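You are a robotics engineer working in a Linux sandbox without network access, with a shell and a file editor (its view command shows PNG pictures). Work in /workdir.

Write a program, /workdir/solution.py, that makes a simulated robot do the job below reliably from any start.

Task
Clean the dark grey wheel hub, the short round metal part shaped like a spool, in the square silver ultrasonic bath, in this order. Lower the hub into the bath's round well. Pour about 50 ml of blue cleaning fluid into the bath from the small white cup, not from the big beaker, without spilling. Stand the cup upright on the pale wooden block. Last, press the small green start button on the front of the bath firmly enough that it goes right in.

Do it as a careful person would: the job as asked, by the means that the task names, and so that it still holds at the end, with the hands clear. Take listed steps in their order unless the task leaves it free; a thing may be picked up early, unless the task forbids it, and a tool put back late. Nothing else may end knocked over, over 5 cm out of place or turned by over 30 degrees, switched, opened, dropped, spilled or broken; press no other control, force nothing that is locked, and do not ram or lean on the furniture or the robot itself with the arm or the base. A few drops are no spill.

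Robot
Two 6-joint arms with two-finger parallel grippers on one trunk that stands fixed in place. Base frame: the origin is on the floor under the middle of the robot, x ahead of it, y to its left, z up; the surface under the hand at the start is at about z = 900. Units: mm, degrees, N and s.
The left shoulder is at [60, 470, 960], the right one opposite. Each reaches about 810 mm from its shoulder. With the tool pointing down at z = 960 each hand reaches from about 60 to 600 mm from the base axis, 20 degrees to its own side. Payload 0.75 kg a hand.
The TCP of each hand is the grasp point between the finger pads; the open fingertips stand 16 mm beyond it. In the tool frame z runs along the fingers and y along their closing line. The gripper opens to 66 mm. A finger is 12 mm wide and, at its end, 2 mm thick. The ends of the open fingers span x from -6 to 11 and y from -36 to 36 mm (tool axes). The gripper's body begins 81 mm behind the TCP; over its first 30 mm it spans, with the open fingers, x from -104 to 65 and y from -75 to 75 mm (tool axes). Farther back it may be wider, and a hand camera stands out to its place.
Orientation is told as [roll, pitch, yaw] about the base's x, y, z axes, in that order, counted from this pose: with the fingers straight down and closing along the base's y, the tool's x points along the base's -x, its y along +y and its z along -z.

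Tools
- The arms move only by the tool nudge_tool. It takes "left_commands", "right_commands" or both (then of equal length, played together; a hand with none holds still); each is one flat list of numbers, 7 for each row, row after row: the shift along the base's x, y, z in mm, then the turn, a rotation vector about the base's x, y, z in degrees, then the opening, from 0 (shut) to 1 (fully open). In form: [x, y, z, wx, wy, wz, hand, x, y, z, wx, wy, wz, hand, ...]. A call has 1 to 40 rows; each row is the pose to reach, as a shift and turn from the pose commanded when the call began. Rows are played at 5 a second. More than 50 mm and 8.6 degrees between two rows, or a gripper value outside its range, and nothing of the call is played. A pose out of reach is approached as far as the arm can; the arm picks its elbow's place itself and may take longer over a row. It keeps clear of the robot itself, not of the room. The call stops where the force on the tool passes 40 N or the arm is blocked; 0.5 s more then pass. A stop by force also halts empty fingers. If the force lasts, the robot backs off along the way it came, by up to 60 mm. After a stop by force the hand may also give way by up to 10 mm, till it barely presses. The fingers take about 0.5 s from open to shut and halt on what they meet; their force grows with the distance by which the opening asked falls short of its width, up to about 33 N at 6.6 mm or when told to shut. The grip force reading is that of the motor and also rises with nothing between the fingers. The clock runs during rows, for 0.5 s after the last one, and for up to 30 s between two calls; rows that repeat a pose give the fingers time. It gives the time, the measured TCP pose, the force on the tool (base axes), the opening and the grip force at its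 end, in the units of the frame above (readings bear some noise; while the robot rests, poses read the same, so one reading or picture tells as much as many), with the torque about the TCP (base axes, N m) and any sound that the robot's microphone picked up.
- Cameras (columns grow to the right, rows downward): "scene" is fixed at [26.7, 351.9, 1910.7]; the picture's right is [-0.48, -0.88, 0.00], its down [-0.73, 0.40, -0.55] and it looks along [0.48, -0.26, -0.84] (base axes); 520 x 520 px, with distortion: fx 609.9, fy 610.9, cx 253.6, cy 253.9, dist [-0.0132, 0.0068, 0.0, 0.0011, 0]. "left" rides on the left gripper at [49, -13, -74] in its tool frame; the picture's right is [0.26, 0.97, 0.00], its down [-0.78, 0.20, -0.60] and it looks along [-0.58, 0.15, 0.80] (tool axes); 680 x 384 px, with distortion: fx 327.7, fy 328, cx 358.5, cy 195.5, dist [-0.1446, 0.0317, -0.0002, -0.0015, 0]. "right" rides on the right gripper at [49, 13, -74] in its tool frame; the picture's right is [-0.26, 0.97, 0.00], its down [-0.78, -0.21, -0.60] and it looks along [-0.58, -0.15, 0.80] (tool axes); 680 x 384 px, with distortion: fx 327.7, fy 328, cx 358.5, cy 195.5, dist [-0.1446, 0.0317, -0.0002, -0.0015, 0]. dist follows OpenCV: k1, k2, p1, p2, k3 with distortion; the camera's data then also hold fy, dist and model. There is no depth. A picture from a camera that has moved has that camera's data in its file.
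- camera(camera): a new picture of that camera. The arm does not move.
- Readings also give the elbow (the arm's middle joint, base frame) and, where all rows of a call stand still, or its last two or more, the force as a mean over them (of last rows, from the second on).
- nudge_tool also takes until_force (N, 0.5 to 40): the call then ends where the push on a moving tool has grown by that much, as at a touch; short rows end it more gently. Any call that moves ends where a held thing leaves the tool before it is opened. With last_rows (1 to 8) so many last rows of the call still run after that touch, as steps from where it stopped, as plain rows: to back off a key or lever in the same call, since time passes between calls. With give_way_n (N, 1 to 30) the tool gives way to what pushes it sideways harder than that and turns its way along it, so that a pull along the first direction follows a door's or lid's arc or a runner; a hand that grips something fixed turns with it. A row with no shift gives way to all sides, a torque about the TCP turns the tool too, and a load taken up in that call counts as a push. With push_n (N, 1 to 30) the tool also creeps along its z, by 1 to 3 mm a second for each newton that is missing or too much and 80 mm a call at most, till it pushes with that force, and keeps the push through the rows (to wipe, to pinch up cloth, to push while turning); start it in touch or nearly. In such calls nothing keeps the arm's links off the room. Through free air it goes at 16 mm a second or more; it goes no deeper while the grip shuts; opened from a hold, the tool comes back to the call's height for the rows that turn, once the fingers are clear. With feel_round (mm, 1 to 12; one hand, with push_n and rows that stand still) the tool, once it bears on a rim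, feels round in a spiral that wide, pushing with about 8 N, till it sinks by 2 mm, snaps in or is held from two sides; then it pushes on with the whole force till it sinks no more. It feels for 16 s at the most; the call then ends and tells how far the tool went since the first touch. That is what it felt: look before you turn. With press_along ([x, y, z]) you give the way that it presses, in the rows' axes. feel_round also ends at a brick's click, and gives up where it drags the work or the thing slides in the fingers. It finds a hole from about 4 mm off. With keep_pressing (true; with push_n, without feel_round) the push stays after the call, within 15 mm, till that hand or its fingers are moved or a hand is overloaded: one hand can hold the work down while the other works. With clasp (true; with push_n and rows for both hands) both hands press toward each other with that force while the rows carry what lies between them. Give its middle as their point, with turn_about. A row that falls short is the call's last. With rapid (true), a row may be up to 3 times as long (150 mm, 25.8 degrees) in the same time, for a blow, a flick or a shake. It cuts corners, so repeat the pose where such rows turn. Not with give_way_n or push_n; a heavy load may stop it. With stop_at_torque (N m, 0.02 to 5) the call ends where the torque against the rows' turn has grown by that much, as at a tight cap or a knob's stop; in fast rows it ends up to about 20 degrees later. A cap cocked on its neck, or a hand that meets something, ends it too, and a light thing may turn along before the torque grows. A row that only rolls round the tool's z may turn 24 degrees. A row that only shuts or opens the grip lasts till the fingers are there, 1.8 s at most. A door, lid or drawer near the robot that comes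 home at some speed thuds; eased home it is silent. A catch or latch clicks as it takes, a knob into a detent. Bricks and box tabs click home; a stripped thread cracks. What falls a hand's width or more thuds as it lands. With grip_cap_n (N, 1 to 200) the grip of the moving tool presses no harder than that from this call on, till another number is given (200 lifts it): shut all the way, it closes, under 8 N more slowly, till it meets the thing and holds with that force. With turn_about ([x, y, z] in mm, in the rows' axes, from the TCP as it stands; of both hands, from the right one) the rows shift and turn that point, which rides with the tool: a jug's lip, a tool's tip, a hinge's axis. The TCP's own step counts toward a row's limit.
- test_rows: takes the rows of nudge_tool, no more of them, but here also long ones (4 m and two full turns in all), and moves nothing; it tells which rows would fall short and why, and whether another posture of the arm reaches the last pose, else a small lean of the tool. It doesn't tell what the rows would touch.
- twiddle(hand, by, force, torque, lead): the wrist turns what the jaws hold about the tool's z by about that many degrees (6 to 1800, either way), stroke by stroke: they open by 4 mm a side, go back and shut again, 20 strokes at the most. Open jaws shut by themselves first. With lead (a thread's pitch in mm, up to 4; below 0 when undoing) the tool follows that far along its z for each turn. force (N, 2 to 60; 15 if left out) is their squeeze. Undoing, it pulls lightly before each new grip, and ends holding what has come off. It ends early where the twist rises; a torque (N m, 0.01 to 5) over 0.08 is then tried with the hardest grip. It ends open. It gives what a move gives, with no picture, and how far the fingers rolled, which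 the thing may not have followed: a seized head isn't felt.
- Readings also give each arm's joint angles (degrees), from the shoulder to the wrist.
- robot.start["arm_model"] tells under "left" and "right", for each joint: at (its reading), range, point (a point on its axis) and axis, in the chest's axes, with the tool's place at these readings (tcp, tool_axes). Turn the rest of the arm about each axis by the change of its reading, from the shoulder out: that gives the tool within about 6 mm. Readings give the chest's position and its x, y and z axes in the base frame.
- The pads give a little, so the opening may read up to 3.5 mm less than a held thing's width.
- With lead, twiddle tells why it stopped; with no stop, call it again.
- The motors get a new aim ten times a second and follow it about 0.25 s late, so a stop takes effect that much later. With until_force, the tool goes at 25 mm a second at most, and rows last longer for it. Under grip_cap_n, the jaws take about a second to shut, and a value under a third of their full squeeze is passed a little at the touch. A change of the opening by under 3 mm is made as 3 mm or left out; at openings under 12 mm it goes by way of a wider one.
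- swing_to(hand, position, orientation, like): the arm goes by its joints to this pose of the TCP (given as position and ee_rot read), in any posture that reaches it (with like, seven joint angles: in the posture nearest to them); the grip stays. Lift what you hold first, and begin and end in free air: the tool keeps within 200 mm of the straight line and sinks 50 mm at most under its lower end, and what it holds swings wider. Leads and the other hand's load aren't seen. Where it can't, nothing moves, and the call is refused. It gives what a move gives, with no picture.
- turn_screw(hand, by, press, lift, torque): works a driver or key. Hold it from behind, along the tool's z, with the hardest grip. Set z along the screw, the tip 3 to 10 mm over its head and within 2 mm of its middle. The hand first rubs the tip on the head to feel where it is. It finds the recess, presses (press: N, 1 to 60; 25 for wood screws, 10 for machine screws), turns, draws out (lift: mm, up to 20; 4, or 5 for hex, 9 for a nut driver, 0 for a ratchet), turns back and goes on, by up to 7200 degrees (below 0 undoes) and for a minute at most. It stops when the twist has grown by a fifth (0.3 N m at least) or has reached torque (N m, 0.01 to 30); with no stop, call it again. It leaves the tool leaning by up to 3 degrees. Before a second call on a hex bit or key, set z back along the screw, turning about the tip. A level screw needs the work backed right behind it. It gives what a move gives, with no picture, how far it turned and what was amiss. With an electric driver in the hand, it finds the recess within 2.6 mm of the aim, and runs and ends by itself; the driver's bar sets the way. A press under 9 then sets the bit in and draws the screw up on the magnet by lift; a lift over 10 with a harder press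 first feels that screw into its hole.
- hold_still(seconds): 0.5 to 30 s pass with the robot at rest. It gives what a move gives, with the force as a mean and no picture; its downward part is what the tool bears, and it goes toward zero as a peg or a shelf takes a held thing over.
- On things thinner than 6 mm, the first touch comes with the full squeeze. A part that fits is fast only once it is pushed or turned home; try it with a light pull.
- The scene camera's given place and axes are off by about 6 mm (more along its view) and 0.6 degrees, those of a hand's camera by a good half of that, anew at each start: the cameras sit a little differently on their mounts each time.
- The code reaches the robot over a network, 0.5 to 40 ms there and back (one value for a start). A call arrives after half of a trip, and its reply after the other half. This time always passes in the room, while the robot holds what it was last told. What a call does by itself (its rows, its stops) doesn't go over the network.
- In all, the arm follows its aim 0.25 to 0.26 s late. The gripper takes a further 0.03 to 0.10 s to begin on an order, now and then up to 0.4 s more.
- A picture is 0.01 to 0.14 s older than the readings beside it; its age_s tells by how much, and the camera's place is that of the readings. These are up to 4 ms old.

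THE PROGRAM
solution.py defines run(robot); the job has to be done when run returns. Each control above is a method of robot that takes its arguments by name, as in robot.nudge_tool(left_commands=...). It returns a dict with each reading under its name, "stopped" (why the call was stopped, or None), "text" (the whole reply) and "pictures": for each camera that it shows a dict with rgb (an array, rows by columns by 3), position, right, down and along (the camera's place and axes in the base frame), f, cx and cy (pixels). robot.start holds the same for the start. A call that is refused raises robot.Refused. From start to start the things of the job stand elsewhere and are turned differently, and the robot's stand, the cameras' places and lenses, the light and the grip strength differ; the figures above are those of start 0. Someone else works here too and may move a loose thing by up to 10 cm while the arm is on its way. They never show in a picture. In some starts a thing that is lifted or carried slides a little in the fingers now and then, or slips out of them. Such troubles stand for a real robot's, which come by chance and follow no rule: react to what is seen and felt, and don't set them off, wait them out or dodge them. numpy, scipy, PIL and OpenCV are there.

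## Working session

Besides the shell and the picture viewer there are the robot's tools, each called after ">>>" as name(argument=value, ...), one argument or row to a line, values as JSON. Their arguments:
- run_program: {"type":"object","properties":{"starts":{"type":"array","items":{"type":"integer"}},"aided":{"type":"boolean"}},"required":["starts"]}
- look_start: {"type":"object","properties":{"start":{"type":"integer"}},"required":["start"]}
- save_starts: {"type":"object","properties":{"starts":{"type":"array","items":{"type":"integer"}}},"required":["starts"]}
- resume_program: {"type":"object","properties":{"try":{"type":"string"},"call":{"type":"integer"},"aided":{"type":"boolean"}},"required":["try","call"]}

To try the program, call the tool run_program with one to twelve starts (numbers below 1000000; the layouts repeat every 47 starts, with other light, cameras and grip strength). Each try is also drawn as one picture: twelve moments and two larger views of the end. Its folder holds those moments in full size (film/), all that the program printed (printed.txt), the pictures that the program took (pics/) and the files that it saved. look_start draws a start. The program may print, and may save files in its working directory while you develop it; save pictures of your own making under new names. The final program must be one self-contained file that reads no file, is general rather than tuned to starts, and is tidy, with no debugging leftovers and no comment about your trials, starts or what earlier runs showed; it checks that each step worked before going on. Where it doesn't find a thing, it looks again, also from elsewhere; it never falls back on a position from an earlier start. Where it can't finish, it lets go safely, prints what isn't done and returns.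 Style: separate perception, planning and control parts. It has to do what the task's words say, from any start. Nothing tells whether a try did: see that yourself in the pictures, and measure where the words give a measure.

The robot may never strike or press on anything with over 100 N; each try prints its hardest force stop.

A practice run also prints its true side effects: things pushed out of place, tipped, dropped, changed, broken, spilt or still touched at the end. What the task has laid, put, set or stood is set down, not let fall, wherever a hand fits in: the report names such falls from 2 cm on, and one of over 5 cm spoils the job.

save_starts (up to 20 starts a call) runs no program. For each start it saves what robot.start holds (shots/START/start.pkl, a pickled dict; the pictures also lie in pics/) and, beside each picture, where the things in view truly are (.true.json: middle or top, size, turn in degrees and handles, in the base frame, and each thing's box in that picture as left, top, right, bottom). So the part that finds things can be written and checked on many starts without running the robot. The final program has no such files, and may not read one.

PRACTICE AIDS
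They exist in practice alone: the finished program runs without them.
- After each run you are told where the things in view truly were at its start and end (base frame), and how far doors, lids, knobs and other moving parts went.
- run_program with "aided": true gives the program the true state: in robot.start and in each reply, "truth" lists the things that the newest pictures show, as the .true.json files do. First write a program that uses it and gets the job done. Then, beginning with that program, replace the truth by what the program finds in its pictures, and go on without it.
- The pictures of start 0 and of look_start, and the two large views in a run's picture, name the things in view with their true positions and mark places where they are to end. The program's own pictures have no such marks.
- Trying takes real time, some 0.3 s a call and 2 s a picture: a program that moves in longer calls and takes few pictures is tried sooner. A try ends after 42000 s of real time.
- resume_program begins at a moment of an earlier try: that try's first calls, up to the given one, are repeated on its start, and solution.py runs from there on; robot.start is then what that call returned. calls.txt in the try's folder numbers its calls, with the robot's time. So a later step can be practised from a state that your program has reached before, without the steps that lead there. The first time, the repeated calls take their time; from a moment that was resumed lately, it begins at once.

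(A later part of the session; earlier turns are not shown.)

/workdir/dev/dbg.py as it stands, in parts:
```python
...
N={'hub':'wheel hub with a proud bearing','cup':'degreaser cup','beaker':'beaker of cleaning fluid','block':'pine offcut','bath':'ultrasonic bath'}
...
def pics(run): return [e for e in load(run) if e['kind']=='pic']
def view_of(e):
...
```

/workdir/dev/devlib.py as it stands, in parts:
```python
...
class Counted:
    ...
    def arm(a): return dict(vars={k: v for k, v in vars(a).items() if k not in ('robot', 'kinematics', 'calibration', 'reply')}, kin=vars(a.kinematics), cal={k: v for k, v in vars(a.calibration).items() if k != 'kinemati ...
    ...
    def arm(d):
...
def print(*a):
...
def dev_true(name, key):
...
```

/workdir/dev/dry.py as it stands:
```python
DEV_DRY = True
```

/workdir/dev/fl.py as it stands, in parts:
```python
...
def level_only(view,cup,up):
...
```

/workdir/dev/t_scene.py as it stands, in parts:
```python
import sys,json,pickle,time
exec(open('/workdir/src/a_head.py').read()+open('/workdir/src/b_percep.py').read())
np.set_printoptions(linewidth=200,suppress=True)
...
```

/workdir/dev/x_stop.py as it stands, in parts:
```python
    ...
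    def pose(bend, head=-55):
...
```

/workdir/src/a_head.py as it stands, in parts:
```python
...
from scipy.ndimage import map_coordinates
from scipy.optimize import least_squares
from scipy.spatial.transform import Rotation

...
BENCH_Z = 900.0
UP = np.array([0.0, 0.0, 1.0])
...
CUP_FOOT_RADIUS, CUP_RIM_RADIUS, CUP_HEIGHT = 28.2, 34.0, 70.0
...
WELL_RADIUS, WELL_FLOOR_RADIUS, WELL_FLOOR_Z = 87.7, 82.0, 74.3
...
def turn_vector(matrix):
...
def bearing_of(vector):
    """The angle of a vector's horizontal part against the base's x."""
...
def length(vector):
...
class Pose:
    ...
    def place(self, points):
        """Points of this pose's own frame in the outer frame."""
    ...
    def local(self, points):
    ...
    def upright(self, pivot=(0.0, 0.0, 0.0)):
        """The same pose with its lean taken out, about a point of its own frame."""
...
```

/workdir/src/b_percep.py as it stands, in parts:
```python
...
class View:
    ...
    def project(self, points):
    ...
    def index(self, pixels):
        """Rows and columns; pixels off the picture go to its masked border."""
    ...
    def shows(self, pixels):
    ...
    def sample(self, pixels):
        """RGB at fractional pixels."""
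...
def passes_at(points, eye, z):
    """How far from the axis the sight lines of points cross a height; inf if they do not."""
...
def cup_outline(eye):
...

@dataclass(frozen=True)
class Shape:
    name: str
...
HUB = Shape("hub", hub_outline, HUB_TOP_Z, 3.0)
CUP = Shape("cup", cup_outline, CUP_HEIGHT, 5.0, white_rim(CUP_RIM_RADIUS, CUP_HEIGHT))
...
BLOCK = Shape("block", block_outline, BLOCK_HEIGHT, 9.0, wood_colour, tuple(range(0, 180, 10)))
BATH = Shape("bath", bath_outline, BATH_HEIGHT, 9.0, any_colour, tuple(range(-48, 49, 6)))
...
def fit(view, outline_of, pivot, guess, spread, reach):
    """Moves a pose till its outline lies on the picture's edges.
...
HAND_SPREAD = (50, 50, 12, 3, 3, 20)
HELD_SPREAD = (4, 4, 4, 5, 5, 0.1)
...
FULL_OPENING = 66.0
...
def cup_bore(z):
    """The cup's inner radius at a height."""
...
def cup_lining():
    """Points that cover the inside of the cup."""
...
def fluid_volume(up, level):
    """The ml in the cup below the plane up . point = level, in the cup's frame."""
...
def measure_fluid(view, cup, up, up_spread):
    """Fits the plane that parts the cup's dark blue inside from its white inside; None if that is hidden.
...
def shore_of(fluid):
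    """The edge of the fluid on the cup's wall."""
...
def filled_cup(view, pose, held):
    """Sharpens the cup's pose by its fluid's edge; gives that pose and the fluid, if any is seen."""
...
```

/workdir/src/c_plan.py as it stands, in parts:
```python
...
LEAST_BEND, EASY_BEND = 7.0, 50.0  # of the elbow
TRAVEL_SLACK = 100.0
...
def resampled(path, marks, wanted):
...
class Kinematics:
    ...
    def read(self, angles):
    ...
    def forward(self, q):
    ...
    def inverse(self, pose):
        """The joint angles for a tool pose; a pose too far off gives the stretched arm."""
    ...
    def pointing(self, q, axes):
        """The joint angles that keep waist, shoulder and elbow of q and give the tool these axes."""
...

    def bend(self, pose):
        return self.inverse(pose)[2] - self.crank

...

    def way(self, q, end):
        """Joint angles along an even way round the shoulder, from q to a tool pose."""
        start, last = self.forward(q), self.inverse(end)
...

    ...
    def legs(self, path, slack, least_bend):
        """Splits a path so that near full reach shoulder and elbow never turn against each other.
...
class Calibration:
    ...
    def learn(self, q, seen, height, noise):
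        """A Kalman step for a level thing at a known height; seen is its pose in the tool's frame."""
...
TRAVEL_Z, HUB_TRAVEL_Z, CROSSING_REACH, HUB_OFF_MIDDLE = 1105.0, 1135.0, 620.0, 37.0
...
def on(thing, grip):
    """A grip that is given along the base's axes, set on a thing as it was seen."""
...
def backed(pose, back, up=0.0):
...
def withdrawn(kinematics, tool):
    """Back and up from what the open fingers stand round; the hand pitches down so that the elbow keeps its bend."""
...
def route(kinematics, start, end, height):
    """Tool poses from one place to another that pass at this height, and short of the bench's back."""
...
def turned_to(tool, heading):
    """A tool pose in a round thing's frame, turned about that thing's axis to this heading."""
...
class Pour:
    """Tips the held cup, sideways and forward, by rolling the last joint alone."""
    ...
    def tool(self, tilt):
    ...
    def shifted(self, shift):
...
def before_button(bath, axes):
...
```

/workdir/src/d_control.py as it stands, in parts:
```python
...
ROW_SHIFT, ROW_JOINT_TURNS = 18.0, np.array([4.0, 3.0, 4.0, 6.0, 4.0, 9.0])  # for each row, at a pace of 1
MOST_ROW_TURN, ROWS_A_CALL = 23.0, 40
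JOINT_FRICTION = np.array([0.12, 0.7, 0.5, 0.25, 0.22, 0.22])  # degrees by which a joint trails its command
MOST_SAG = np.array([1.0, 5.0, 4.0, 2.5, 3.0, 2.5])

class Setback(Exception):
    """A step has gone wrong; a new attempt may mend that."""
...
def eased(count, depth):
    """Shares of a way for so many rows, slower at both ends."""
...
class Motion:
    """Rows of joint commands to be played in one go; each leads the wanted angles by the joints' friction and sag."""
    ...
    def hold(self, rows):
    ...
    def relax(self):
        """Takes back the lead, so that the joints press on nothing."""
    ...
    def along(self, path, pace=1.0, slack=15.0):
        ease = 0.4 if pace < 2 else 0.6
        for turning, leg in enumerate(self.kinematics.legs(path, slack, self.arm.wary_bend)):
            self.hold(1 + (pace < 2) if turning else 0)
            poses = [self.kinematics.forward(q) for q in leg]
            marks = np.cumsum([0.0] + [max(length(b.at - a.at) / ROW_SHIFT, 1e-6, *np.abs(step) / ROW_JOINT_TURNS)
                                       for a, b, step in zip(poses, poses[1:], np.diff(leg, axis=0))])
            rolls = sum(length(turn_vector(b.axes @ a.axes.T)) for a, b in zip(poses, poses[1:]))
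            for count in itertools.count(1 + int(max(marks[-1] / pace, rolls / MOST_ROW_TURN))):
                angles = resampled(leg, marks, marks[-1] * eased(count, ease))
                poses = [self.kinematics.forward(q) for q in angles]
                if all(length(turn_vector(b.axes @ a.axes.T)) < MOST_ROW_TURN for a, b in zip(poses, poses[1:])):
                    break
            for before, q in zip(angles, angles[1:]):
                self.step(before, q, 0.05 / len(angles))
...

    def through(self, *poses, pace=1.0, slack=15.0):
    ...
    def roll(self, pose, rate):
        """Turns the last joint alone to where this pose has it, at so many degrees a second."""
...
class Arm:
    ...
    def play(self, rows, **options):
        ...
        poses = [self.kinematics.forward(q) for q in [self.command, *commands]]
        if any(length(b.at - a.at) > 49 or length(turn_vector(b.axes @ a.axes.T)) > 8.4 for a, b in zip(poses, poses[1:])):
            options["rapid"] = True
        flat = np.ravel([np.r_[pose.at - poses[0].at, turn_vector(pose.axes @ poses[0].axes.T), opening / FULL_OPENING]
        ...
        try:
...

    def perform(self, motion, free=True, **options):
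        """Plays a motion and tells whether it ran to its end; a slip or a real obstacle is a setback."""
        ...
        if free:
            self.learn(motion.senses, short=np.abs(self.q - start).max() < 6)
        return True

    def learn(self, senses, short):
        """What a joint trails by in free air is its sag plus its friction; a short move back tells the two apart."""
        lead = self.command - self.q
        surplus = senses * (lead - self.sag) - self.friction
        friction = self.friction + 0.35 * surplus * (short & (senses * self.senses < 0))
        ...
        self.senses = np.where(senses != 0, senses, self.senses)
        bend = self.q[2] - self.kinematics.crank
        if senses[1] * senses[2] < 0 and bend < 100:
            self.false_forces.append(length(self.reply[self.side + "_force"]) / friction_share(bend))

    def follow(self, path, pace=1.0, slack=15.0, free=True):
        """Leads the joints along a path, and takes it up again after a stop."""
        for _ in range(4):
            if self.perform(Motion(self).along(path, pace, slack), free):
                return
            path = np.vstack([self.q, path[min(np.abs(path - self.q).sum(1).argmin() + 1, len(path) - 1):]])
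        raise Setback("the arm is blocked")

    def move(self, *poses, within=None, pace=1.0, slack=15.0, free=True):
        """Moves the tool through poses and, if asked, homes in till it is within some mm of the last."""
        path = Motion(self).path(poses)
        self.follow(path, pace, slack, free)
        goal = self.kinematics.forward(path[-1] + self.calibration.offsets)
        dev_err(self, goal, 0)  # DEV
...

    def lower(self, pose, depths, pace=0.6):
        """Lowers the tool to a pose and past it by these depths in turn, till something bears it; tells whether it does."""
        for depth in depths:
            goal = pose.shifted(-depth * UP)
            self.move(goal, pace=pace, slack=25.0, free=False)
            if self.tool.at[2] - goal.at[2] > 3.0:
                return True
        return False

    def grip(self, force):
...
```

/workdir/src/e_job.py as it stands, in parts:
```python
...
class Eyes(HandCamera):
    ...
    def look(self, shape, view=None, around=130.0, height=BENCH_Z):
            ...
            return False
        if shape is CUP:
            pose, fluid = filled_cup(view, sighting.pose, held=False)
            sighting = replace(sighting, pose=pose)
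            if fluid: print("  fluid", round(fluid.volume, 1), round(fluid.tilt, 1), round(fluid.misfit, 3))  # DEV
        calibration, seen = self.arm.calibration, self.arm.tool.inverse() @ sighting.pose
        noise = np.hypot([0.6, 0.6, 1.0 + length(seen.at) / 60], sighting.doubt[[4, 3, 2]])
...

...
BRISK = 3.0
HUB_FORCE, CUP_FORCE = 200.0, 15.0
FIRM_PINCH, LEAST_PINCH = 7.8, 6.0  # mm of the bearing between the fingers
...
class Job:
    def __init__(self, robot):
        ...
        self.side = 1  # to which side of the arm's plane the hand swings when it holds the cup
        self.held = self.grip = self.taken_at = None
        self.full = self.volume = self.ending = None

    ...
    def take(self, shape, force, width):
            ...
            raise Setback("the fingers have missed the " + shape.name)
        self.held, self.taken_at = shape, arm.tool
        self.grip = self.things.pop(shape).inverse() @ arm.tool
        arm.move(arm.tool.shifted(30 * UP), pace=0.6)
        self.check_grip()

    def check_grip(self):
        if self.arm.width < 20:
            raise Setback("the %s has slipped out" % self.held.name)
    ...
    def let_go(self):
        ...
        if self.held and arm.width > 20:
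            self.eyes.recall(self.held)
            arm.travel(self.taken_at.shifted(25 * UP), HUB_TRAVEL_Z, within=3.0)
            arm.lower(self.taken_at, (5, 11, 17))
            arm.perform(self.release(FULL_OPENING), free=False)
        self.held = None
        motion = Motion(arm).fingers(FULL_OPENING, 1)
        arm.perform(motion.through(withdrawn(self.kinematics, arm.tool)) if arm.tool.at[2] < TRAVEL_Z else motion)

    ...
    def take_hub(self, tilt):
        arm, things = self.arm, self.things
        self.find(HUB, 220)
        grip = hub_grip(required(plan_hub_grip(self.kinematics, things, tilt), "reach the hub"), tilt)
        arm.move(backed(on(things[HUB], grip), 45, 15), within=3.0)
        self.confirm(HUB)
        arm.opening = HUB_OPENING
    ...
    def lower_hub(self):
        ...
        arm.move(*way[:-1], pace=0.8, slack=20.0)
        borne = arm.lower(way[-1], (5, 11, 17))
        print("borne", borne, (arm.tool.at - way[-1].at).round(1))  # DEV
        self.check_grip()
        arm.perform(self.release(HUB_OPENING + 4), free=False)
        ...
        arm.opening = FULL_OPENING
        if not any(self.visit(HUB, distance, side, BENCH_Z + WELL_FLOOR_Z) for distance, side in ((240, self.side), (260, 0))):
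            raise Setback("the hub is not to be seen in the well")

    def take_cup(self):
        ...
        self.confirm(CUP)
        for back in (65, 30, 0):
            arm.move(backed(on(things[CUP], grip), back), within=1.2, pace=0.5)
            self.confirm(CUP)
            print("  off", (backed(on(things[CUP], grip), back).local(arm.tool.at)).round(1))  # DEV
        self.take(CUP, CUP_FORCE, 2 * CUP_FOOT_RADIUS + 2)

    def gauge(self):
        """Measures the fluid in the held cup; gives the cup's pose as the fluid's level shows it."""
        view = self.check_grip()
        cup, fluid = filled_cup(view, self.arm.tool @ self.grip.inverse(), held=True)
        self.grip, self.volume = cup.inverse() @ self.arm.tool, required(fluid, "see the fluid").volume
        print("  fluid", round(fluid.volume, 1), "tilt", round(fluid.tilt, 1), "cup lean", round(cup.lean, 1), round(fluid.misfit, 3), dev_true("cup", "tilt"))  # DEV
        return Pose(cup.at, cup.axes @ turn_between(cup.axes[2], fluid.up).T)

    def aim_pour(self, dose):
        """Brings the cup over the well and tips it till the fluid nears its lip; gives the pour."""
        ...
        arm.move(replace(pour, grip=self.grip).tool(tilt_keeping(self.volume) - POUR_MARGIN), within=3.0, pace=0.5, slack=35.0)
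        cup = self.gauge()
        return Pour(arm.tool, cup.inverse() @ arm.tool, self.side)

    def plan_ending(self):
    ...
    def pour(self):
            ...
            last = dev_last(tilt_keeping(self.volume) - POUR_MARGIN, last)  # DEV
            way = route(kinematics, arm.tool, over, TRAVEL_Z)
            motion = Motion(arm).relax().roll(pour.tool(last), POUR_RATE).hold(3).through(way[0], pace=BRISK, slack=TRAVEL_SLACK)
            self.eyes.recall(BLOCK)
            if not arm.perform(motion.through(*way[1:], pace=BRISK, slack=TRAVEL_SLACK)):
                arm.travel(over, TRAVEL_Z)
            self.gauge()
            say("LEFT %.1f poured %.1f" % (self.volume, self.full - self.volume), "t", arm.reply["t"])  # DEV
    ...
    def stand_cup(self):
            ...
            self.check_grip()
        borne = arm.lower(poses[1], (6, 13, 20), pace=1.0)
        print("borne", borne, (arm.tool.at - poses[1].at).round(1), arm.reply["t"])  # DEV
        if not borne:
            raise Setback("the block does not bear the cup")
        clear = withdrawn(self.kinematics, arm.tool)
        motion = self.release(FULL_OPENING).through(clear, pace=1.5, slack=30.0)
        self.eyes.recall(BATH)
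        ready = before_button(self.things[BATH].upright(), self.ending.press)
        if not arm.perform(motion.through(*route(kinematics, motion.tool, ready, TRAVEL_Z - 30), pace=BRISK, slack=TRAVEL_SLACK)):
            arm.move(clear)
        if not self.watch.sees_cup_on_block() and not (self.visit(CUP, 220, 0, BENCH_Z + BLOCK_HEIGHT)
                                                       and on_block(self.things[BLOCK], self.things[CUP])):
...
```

View /workdir/viz/a.png

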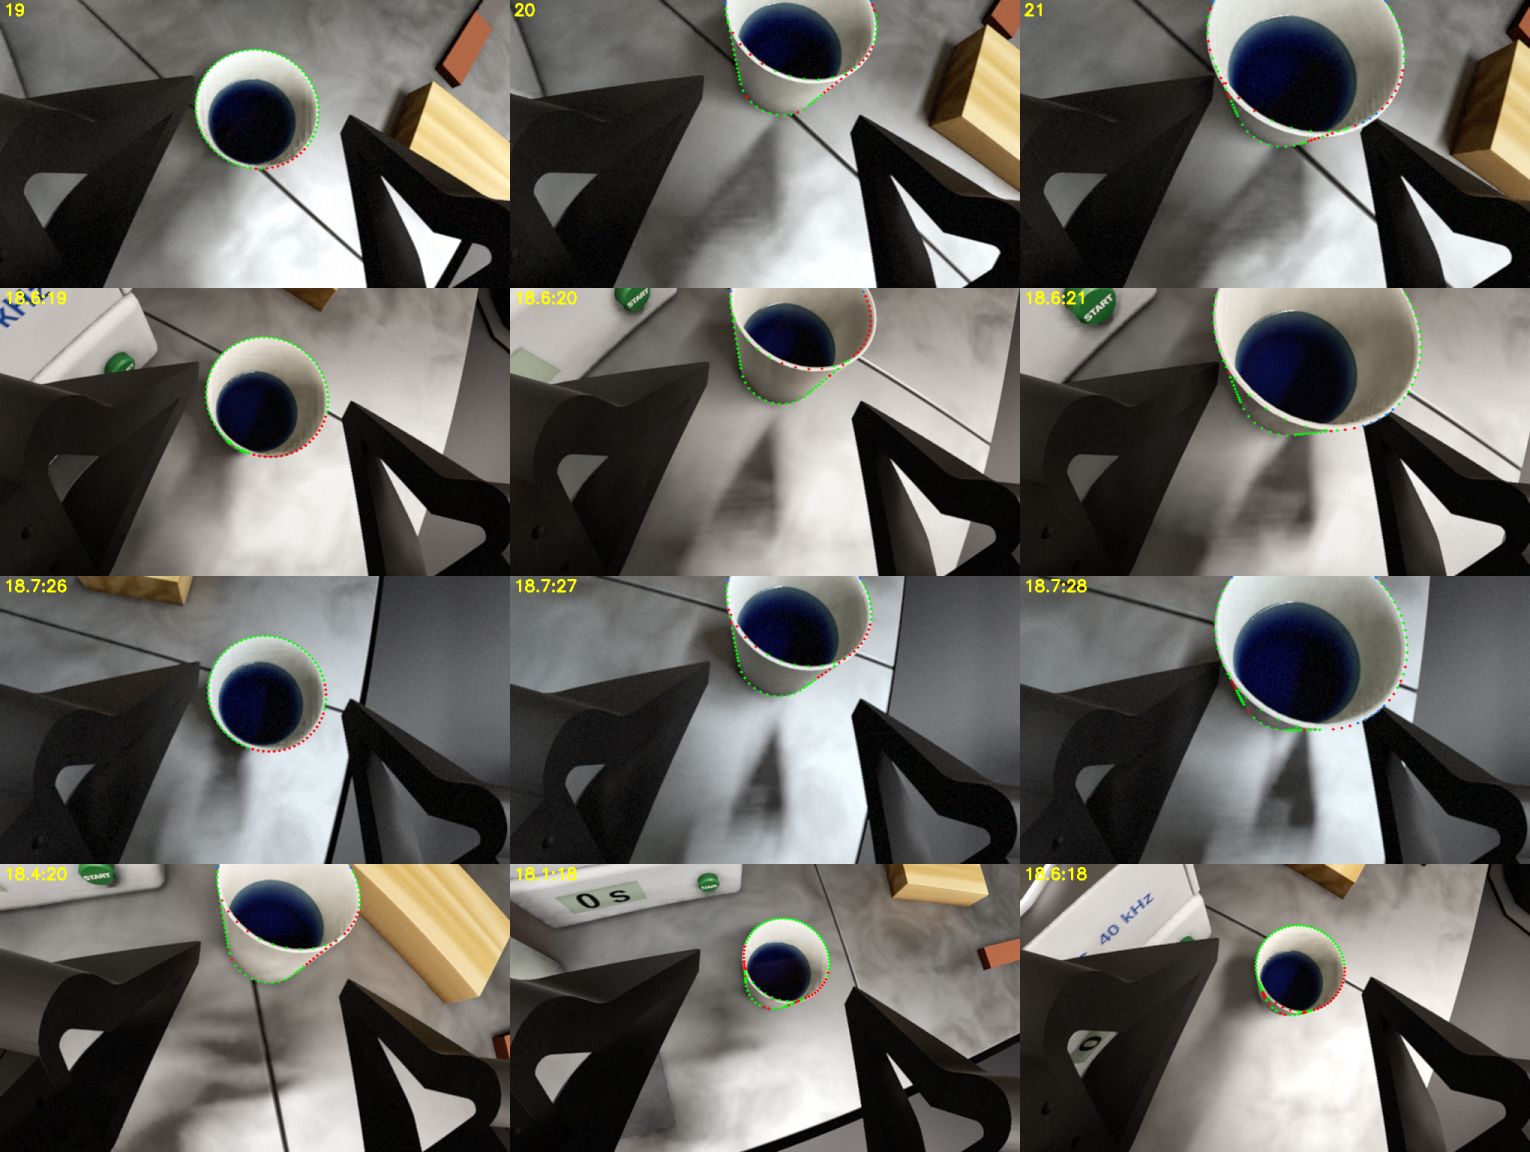

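```bash
cd /workdir && cat > dev/fl2.py <<'EOF'
exec(open('/workdir/dev/fl.py').read().split("if __name__")[0])
def filled(view,pose,held):
    for _ in range(3):
        f=level_only(view,pose,pose.axes[2] if held else UP)
        if f is None: return None
        shore=shore_of(f)
        def outline(eye): return np.vstack([cup_outline(eye), shore[passes_at(shore, eye, CUP_HEIGHT) < cup_bore(CUP_HEIGHT) - 1]])
        s=fit(view,outline,CUP.pivot,pose,HELD_SPREAD if held else HAND_SPREAD,6); pose=s.pose
    return s,f
for run in sys.argv[1:]:
    print(run)
    for i,e in enumerate(pics(run)):
        if e['camera']!='left': continue
        for name,at,axes,sup,inv,note in e['fits']:
            if name!='cup' or sup<.3: continue
            v=view_of(e); p=Pose(at,axes); r=filled(v,p,bool(note))
            if not r: continue
            s,f=r; t={t['name']:t for t in e['truth']}.get(N['cup'],{})
            T=Pose(*e['tool'])
            print('  %2d %4s'%(i,note),'sup %.2f %.2f'%(sup,s.support),'lean %.1f %.1f (%s)'%(p.lean,s.pose.lean,t.get('tilt')),'mid',p.place([0,0,35]).round(1),s.pose.place([0,0,35]).round(1),'V %.0f'%f.volume)
EOF
python3 dev/fl2.py 18.0 18.1 18.6 18.7 18.5
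```

```text
18.0
  18      sup 0.92 0.91 lean 0.4 0.4 (0) mid [508.4  92.5 938.6] [508.3  92.4 938.5] V 88
  19      sup 0.89 0.85 lean 1.0 1.0 (0) mid [506.6  91.9 936.2] [506.8  91.5 936. ] V 87
  20      sup 0.49 0.67 lean 2.1 1.2 (0) mid [505.3  89.2 935.8] [504.7  90.4 942.1] V 77
  21      sup 0.66 0.75 lean 2.1 1.9 (0) mid [508.6  90.3 932.3] [508.3  90.6 934.8] V 87
  22      sup 1.00 0.72 lean 1.5 1.4 (0) mid [509.1  90.4 933.7] [509.1  90.4 933.7] V 90
  23 held sup 0.85 0.73 lean 1.8 3.0 (1) mid [505.8  88.4 959.2] [505.4  88.4 959. ] V 91
  24 held sup 0.87 0.73 lean 2.0 3.4 (1) mid [505.8  88.4 959.2] [505.3  88.4 959. ] V 91
  25 held sup 1.00 0.88 lean 7.2 9.4 (6) mid [ 727.3  292.8 1101.3] [ 727.5  293.4 1101.8] V 91
  28 held sup 1.00 0.90 lean 25.6 25.4 (25) mid [ 754.6  285.1 1091.3] [ 754.5  285.1 1091.3] V 91
  29 held sup 0.94 0.78 lean 3.0 3.1 (3) mid [ 342.8  -25.4 1008.3] [ 342.8  -25.6 1008.2] V 90
18.1
  18      sup 0.68 0.94 lean 1.3 0.9 (0) mid [374.3 137.4 935.7] [373.5 138.1 938.2] V 80
  19      sup 0.88 0.80 lean 0.4 1.6 (0) mid [373.6 137.  937.6] [374.4 136.7 936.9] V 85
  20      sup 0.55 0.82 lean 1.6 0.8 (0) mid [372.1 136.8 935.6] [371.1 137.1 939.6] V 76
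  21      sup 0.96 0.91 lean 0.6 0.5 (0) mid [372.1 137.3 933.7] [372.3 137.3 933.9] V 81
  22      sup 0.97 0.80 lean 0.7 0.4 (0) mid [371.2 137.9 933.8] [371.6 138.  933.9] V 81
  23 held sup 0.93 0.97 lean 0.6 0.6 (0) mid [372.1 135.4 960. ] [372.1 135.3 960. ] V 83
  24 held sup 0.92 0.97 lean 0.6 0.5 (0) mid [372.1 135.5 960. ] [372.  135.3 959.9] V 83
  25 held sup 0.97 0.96 lean 3.4 3.7 (3) mid [ 586.3  232.7 1101.3] [ 586.2  232.5 1101.2] V 84
  28 held sup 0.86 0.92 lean 31.6 32.3 (32) mid [ 612.7  222.4 1089.2] [ 612.6  221.6 1089. ] V 79
  29 held sup 1.00 0.95 lean 6.4 7.8 (7) mid [ 480.6 -102.6 1010. ] [ 480.6 -103.  1009.7] V 84
  32      sup 0.96 0.91 lean 0.5 0.5 (0) mid [ 483.7 -113.3  969.1] [ 483.7 -113.3  969.1] V 85
18.6
  18      sup 0.67 0.89 lean 3.7 0.8 (0) mid [405.6 -18.1 932.2] [407.2 -15.5 935.9] V 68
  19      sup 0.81 0.83 lean 1.3 1.1 (0) mid [406.9 -15.2 936.7] [407.6 -14.8 937.1] V 68
  20      sup 0.68 0.69 lean 1.5 1.5 (0) mid [402.8 -16.3 931. ] [402.5 -15.6 933.4] V 73
  21      sup 0.94 0.93 lean 0.4 0.3 (0) mid [405.4 -15.6 937.5] [405.4 -15.6 937.6] V 68
  22      sup 0.90 0.70 lean 0.4 0.5 (0) mid [404.7 -16.  936.7] [405.  -16.4 936.9] V 66
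  23 held sup 0.83 0.76 lean 0.3 0.6 (0) mid [404.9 -16.9 960.3] [404.8 -16.8 960.2] V 67
  24 held sup 0.83 0.90 lean 0.4 0.3 (0) mid [404.9 -16.8 960.3] [404.9 -16.9 960.3] V 68
  25 held sup 0.87 0.91 lean 11.3 11.7 (10) mid [ 630.8   58.7 1116.3] [ 631.3   59.1 1117. ] V 69
  28 held sup 1.00 0.90 lean 35.7 35.9 (35) mid [ 650.7   38.8 1101.7] [ 650.9   38.4 1101.9] V 62
  29 held sup 0.87 0.82 lean 9.3 9.6 (8) mid [ 425.2 -176.9 1021. ] [ 425.3 -177.  1021.1] V 64
18.7
  25      sup 0.89 0.89 lean 0.5 0.7 (0) mid [298.5  68.  936.4] [298.5  68.  936.3] V 92
  26      sup 0.77 0.77 lean 1.1 1.5 (0) mid [296.7  69.2 935.5] [296.5  68.  934.9] V 88
  27      sup 0.51 0.66 lean 1.5 0.6 (0) mid [297.3  67.3 935.4] [297.2  68.4 940.3] V 84
  28      sup 0.83 0.76 lean 0.2 0.2 (0) mid [298.1  68.  933.5] [298.1  67.9 933.6] V 92
  29      sup 0.89 0.71 lean 0.3 0.9 (0) mid [298.   68.  934.5] [297.8  67.9 934.3] V 91
  30 held sup 0.89 0.74 lean 0.7 0.4 (0) mid [298.8  68.5 963.7] [298.5  68.7 963.5] V 92
  31 held sup 0.89 0.73 lean 0.7 0.3 (0) mid [298.8  68.5 963.7] [298.5  68.7 963.5] V 92
  32 held sup 0.89 0.76 lean 1.0 1.9 (1) mid [ 649.6  183.9 1099.1] [ 650.   183.8 1099.2] V 94
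  35 held sup 1.00 0.94 lean 25.7 25.6 (25) mid [ 671.4  168.5 1088.9] [ 671.4  168.5 1088.9] V 89
  36 held sup 0.85 0.70 lean 2.4 2.6 (2) mid [ 434.3  -73.4 1011.3] [ 434.4  -73.5 1011.3] V 92
18.5
  18      sup 0.88 0.87 lean 1.3 1.5 (0) mid [413.6  69.4 938.8] [414.1  68.6 938.2] V 84
  19      sup 0.96 0.91 lean 0.9 0.5 (0) mid [410.2  68.6 934.5] [410.7  68.2 934.2] V 84
  20      sup 0.93 0.65 lean 1.0 1.5 (0) mid [412.   70.  934.9] [411.4  70.4 939.7] V 79
  21      sup 0.90 0.75 lean 1.1 0.7 (0) mid [412.2  71.3 934.4] [412.1  71.5 937.3] V 84
  22      sup 0.99 0.70 lean 1.0 0.7 (0) mid [412.8  70.2 936.1] [413.3  70.3 936.4] V 87
  23 held sup 0.94 0.68 lean 0.9 0.8 (0) mid [414.2  70.6 957.7] [414.4  70.8 957.9] V 88
  24 held sup 0.95 0.70 lean 0.9 0.7 (0) mid [414.1  70.6 957.6] [414.3  70.8 957.8] V 88
  25 held sup 0.97 0.67 lean 2.6 1.7 (3) mid [ 584.3  187.5 1114.2] [ 585.   187.4 1114.4] V 88
  28 held sup 0.90 0.77 lean 29.0 29.7 (29) mid [ 614.2  172.9 1093.6] [ 614.   172.4 1093.5] V 83
  29 held sup 0.90 0.62 lean 3.8 4.3 (5) mid [ 307.8  -42.9 1011.1] [ 308.3  -42.5 1011.7] V 86
```

```bash
cd /workdir && cp -r src old/src5 && python3 - <<'EOF'
import re
def sub(f,a,b,n=1):
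    s=open(f).read(); assert s.count(a)>=1,(f,a); 
    assert n!=1 or s.count(a)==1,(f,a,s.count(a))
    open(f,'w').write(s.replace(a,b))
f='src/a_head.py'
sub(f,"from scipy.optimize import least_squares\n","")
f='src/b_percep.py'
s=open(f).read(); i=s.index("@dataclass(frozen=True)\nclass Fluid:")
s=s[:i]+'''def measure_fluid(view, cup):
    """The ml below the level that parts the cup's blue inside from its white inside; None if that is hidden."""
    points, up = cup_lining(), cup.axes[2]
    pixels = view.project(cup.place(points))
    seen = view.shows(pixels) & (passes_at(points, cup.local(view.pose.at), CUP_HEIGHT) < cup_bore(CUP_HEIGHT) - 2)
    if seen.sum() < 500:
        return None
    heights, red = points[seen] @ up, view.sample(pixels[seen])[:, 0]
    wet = np.clip((0.55 - red / max(np.percentile(red, 85), 80.0)) / 0.3, 0, 1)
    order = np.argsort(heights)
    return fluid_volume(up, heights[order][np.cumsum(wet[order] - 0.5).argmax()])
'''
open(f,'w').write(s)

f='src/c_plan.py'
sub(f,'''    def bend(self, pose):
''','''    def with_elbow(self, q, elbow):
        """The joint angles with another elbow that, near full reach, give almost the same tool pose."""
        return self.pointing([q[0], q[1] - (elbow - q[2]) / 2, elbow], self.forward(q).axes)

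    def bend(self, pose):
''')

f='src/d_control.py'
sub(f,"MOST_ROW_TURN, ROWS_A_CALL = 23.0, 40\n","MOST_ROW_TURN, ROWS_A_CALL = 23.0, 40\nSTRETCHED_PACE = 1.6\n")
sub(f,'''        ease = 0.4 if pace < 2 else 0.6
        for turning, leg in enumerate(self.kinematics.legs(path, slack, self.arm.wary_bend)):
            self.hold(1 + (pace < 2) if turning else 0)
            poses = [self.kinematics.forward(q) for q in leg]
            marks = np.cumsum([0.0] + [max(length(b.at - a.at) / ROW_SHIFT, 1e-6, *np.abs(step) / ROW_JOINT_TURNS)
                                       for a, b, step in zip(poses, poses[1:], np.diff(leg, axis=0))])
            rolls = sum(length(turn_vector(b.axes @ a.axes.T)) for a, b in zip(poses, poses[1:]))
            for count in itertools.count(1 + int(max(marks[-1] / pace, rolls / MOST_ROW_TURN))):
                angles = resampled(leg, marks, marks[-1] * eased(count, ease))
                poses = [self.kinematics.forward(q) for q in angles]
                if all(length(turn_vector(b.axes @ a.axes.T)) < MOST_ROW_TURN for a, b in zip(poses, poses[1:])):
                    break
''','''        for number, leg in enumerate(self.kinematics.legs(path, slack, self.arm.wary_bend)):
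            self.hold(2 if number else 0)
            shifts, turns = self.kinematics.strides(leg)
            rows = np.c_[shifts / ROW_SHIFT, np.abs(np.diff(leg, axis=0)) / ROW_JOINT_TURNS].max(1) + 1e-6
            stretched = np.minimum(leg[1:, 2], leg[:-1, 2]) - self.kinematics.crank < self.arm.wary_bend
            marks = np.r_[0.0, np.cumsum(rows / np.where(stretched, min(pace, STRETCHED_PACE), pace))]
            for count in itertools.count(1 + int(max(marks[-1], turns.sum() / MOST_ROW_TURN))):
                angles = resampled(leg, marks, marks[-1] * eased(count, 0.4 if pace < 2 else 0.6))
                if self.kinematics.strides(angles)[1].max() < MOST_ROW_TURN:
                    break
''')
sub('src/c_plan.py','''    def way(self, q, end):
''','''    def strides(self, path):
        """How far the tool shifts and turns from each row of joint angles to the next."""
        poses = [self.forward(q) for q in path]
        return np.transpose([(length(b.at - a.at), length(turn_vector(b.axes @ a.axes.T))) for a, b in zip(poses, poses[1:])])

    def way(self, q, end):
''')
sub(f,'''        if any(length(b.at - a.at) > 49 or length(turn_vector(b.axes @ a.axes.T)) > 8.4 for a, b in zip(poses, poses[1:])):
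''','''        if np.any(self.kinematics.strides([self.command, *commands]).max(1) > PLAIN_ROW):
''')
sub(f,"MOST_ROW_TURN, ROWS_A_CALL = 23.0, 40\n","PLAIN_ROW, MOST_ROW_TURN, ROWS_A_CALL = (49.0, 8.4), 23.0, 40\n")
sub(f,"self.learn(motion.senses, short=np.abs(self.q - start).max() < 6)","self.learn(motion, short=np.abs(self.q - start).max() < 6)")
sub(f,'''    def learn(self, senses, short):
        """What a joint trails by in free air is its sag plus its friction; a short move back tells the two apart."""
        lead = self.command - self.q
''','''    def learn(self, motion, short):
        """What a joint trails by in free air is its sag plus its friction; a short move back tells the two apart.

        Near full reach the elbow comes to rest anywhere within some degrees, which tells nothing.
        """
        senses, bend = motion.senses, self.q[2] - self.kinematics.crank
        lead = self.command - (self.q if bend > EASY_BEND - 5 else self.kinematics.with_elbow(self.q, motion.q[2]))
''')
sub(f,'''        bend = self.q[2] - self.kinematics.crank
        if senses[1]''','''        if senses[1]''')
sub(f,'''    def follow(self, path, pace=1.0, slack=15.0, free=True):
        """Leads the joints along a path, and takes it up again after a stop."""
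        for _ in range(4):
            if self.perform(Motion(self).along(path, pace, slack), free):
                return
            path = np.vstack([self.q, path[min(np.abs(path - self.q).sum(1).argmin() + 1, len(path) - 1):]])
        raise Setback("the arm is blocked")

    def move(self, *poses, within=None, pace=1.0, slack=15.0, free=True):
        """Moves the tool through poses and, if asked, homes in till it is within some mm of the last."""
        path = Motion(self).path(poses)
        self.follow(path, pace, slack, free)
''','''    def follow(self, path, pace=1.0, slack=15.0, free=True, after=None):
        """Leads the joints along a path, at once after another motion if one is given; takes it up again after a stop."""
        for _ in range(4):
            if self.perform((after or Motion(self)).along(path, pace, slack), free):
                return
            nearest = np.abs(path - self.q)[:, :5].sum(1).argmin()
            path, after = np.vstack([self.q, path[min(nearest + 1, len(path) - 1):]]), None
        raise Setback("the arm is blocked")

    def move(self, *poses, within=None, pace=1.0, slack=15.0, free=True, after=None):
        """Moves the tool through poses and, if asked, homes in till it is within some mm of the last."""
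        path = (after or Motion(self)).path(poses)
        self.follow(path, pace, slack, free, after)
''')
sub(f,'''    def lower(self, pose, depths, pace=0.6):
        """Lowers the tool to a pose and past it by these depths in turn, till something bears it; tells whether it does."""
        for depth in depths:
            goal = pose.shifted(-depth * UP)
            self.move(goal, pace=pace, slack=25.0, free=False)
            if self.tool.at[2] - goal.at[2] > 3.0:
                return True
        return False
''','''    def lower(self, pose, pace=0.6):
        """Leads the tool below a pose till something bears it: till it stays at the pose's height or sinks no more."""
        height = np.inf
        for depth in (10.0, 18.0, 26.0):
            self.move(pose.shifted(-depth * UP), pace=pace, slack=25.0, free=False)
            sunk, height = height - self.tool.at[2], self.tool.at[2]
            print("  lower", depth, (self.tool.at - pose.at).round(1), self.reply["t"])  # DEV
            if abs(height - pose.at[2]) < 4.0 or sunk < 2.5:
                return True
        return False
''')

f='src/e_job.py'
sub(f,'''        if shape is CUP:
            pose, fluid = filled_cup(view, sighting.pose, held=False)
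            sighting = replace(sighting, pose=pose)
            if fluid: print("  fluid", round(fluid.volume, 1), round(fluid.tilt, 1), round(fluid.misfit, 3))  # DEV
''','''        if shape is CUP: print("  fluid", measure_fluid(view, sighting.pose))  # DEV
''')
sub(f,"HUB_FORCE, CUP_FORCE = 200.0, 15.0","HUB_FORCE, CUP_FORCE = 200.0, 200.0")
sub(f,"self.held = self.grip = self.taken_at = None","self.held = self.grip = self.taken_from = None")
sub(f,'''        self.held, self.taken_at = shape, arm.tool
        self.grip = self.things.pop(shape).inverse() @ arm.tool
''','''        self.held, self.taken_from = shape, (self.things[shape].at, bearing_of(arm.tool.axes[:, 2]))
        self.grip = self.things.pop(shape).inverse() @ arm.tool
''')
sub(f,'''            self.eyes.recall(self.held)
            arm.travel(self.taken_at.shifted(25 * UP), HUB_TRAVEL_Z, within=3.0)
            arm.lower(self.taken_at, (5, 11, 17))
''','''            self.eyes.recall(self.held)
            spot, heading = self.taken_from
            for _ in range(2):
                arm.travel(turned_to(self.grip, heading).shifted(spot + 25 * UP), HUB_TRAVEL_Z, within=3.0)
                self.check_grip()
            arm.lower(turned_to(self.grip, heading).shifted(spot))
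''')
sub(f,'''        borne = arm.lower(way[-1], (5, 11, 17))
        print("borne", borne, (arm.tool.at - way[-1].at).round(1))  # DEV
''','''        if not arm.lower(way[-1]):
            arm.move(*way[-2::-1], pace=0.8, slack=20.0)
            raise Setback("the well's floor does not bear the hub")
''')
sub(f,'''        if not any(self.visit(HUB, distance, side, BENCH_Z + WELL_FLOOR_Z) for distance, side in ((240, self.side), (260, 0))):
            raise Setback("the hub is not to be seen in the well")
''','''        if not self.sees_hub_in_well():
            raise Setback("the hub is not to be seen in the well")

    def sees_hub_in_well(self):
        floor = self.things[BATH].upright().shifted(WELL_FLOOR_Z * UP)
        if HUB not in self.things or length(self.things[HUB].at - floor.at) > WELL_FLOOR_RADIUS:
            self.things[HUB] = floor
        if any(self.visit(HUB, distance, side, floor.at[2]) for distance, side in ((240, self.side), (260, 0))):
            return length(self.things[HUB].at - floor.at) < WELL_FLOOR_RADIUS
        del self.things[HUB]
        return False
''')
sub(f,'''        arm, things = self.arm, self.things
        if CUP in things:
''','''        arm, things = self.arm, self.things
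        if self.taken_from and self.sees_hub_in_well():
            return
        if CUP in things:
''')
sub(f,'''        for back in (65, 30, 0):
            arm.move(backed(on(things[CUP], grip), back), within=1.2, pace=0.5)
            self.confirm(CUP)
            print("  off", (backed(on(things[CUP], grip), back).local(arm.tool.at)).round(1))  # DEV
''','''        for back, up, within in ((50, 20, 2.0), (30, 0, 1.2), (0, 0, 1.2)):
            arm.move(backed(on(things[CUP], grip), back, up), within=within, pace=0.5)
            self.confirm(CUP)
            print("  off", (backed(on(things[CUP], grip), back, up).local(arm.tool.at)).round(1))  # DEV
''')
s=open(f).read(); i=s.index("    def gauge(self):"); j=s.index("    def aim_pour")
s=s[:i]+'''    def gauge(self):
        """Measures the fluid in the held cup."""
        view = self.check_grip()
        self.volume = required(measure_fluid(view, self.arm.tool @ self.grip.inverse()), "see the fluid")
        print("  fluid", round(self.volume, 1), "cup lean", round((self.arm.tool @ self.grip.inverse()).lean, 1), dev_true("cup", "tilt"))  # DEV

'''+s[j:]
open(f,'w').write(s)
sub(f,'''        cup = self.gauge()
        return Pour(arm.tool, cup.inverse() @ arm.tool, self.side)
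''','''        self.check_grip()
        print("  cup lean", round((self.arm.tool @ self.grip.inverse()).lean, 1), dev_true("cup", "tilt"))  # DEV
        return Pour(arm.tool, self.grip, self.side)
''')
sub(f,'''            way = route(kinematics, arm.tool, over, TRAVEL_Z)
            motion = Motion(arm).relax().roll(pour.tool(last), POUR_RATE).hold(3).through(way[0], pace=BRISK, slack=TRAVEL_SLACK)
            self.eyes.recall(BLOCK)
            if not arm.perform(motion.through(*way[1:], pace=BRISK, slack=TRAVEL_SLACK)):
                arm.travel(over, TRAVEL_Z)
''','''            way = route(kinematics, arm.tool, over, TRAVEL_Z)
            motion = Motion(arm).relax().roll(pour.tool(last), POUR_RATE).hold(3).through(way[0], pace=BRISK, slack=TRAVEL_SLACK)
            self.eyes.recall(BLOCK)
            arm.move(*way[1:], pace=BRISK, slack=TRAVEL_SLACK, after=motion)
''')
sub(f,'''        borne = arm.lower(poses[1], (6, 13, 20), pace=1.0)
        print("borne", borne, (arm.tool.at - poses[1].at).round(1), arm.reply["t"])  # DEV
        if not borne:
            raise Setback("the block does not bear the cup")
        clear = withdrawn(self.kinematics, arm.tool)
        motion = self.release(FULL_OPENING).through(clear, pace=1.5, slack=30.0)
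        self.eyes.recall(BATH)
        ready = before_button(self.things[BATH].upright(), self.ending.press)
        if not arm.perform(motion.through(*route(kinematics, motion.tool, ready, TRAVEL_Z - 30), pace=BRISK, slack=TRAVEL_SLACK)):
            arm.move(clear)
''','''        if not arm.lower(poses[1], pace=1.0):
            raise Setback("the block does not bear the cup")
        arm.move(withdrawn(kinematics, arm.tool), pace=1.5, slack=30.0, after=self.release(FULL_OPENING))
        self.eyes.recall(BATH)
        arm.travel(before_button(self.things[BATH].upright(), self.ending.press), TRAVEL_Z - 30, pace=BRISK)
''')
EOF
grep -n "self.full\b" src/e_job.py
```

```text
153:        self.full = self.volume = self.ending = None
386:            pour = self.aim_pour(DOSE - (self.full - self.volume if self.full else 0.0))
387:            self.full = self.full or self.volume
388:            last = tilt_keeping(self.full - DOSE - POUR_LAG)
397:            say("LEFT %.1f poured %.1f" % (self.volume, self.full - self.volume), "t", arm.reply["t"])  # DEV
399:            if self.full - self.volume > DOSE - DOSE_SHORTFALL or self.volume < 5:
```

```bash
cd /workdir && python3 dev/build.py dev/dry.py && python3 -m pyflakes solution.py 2>/dev/null | head
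```

```text
(no output)
```

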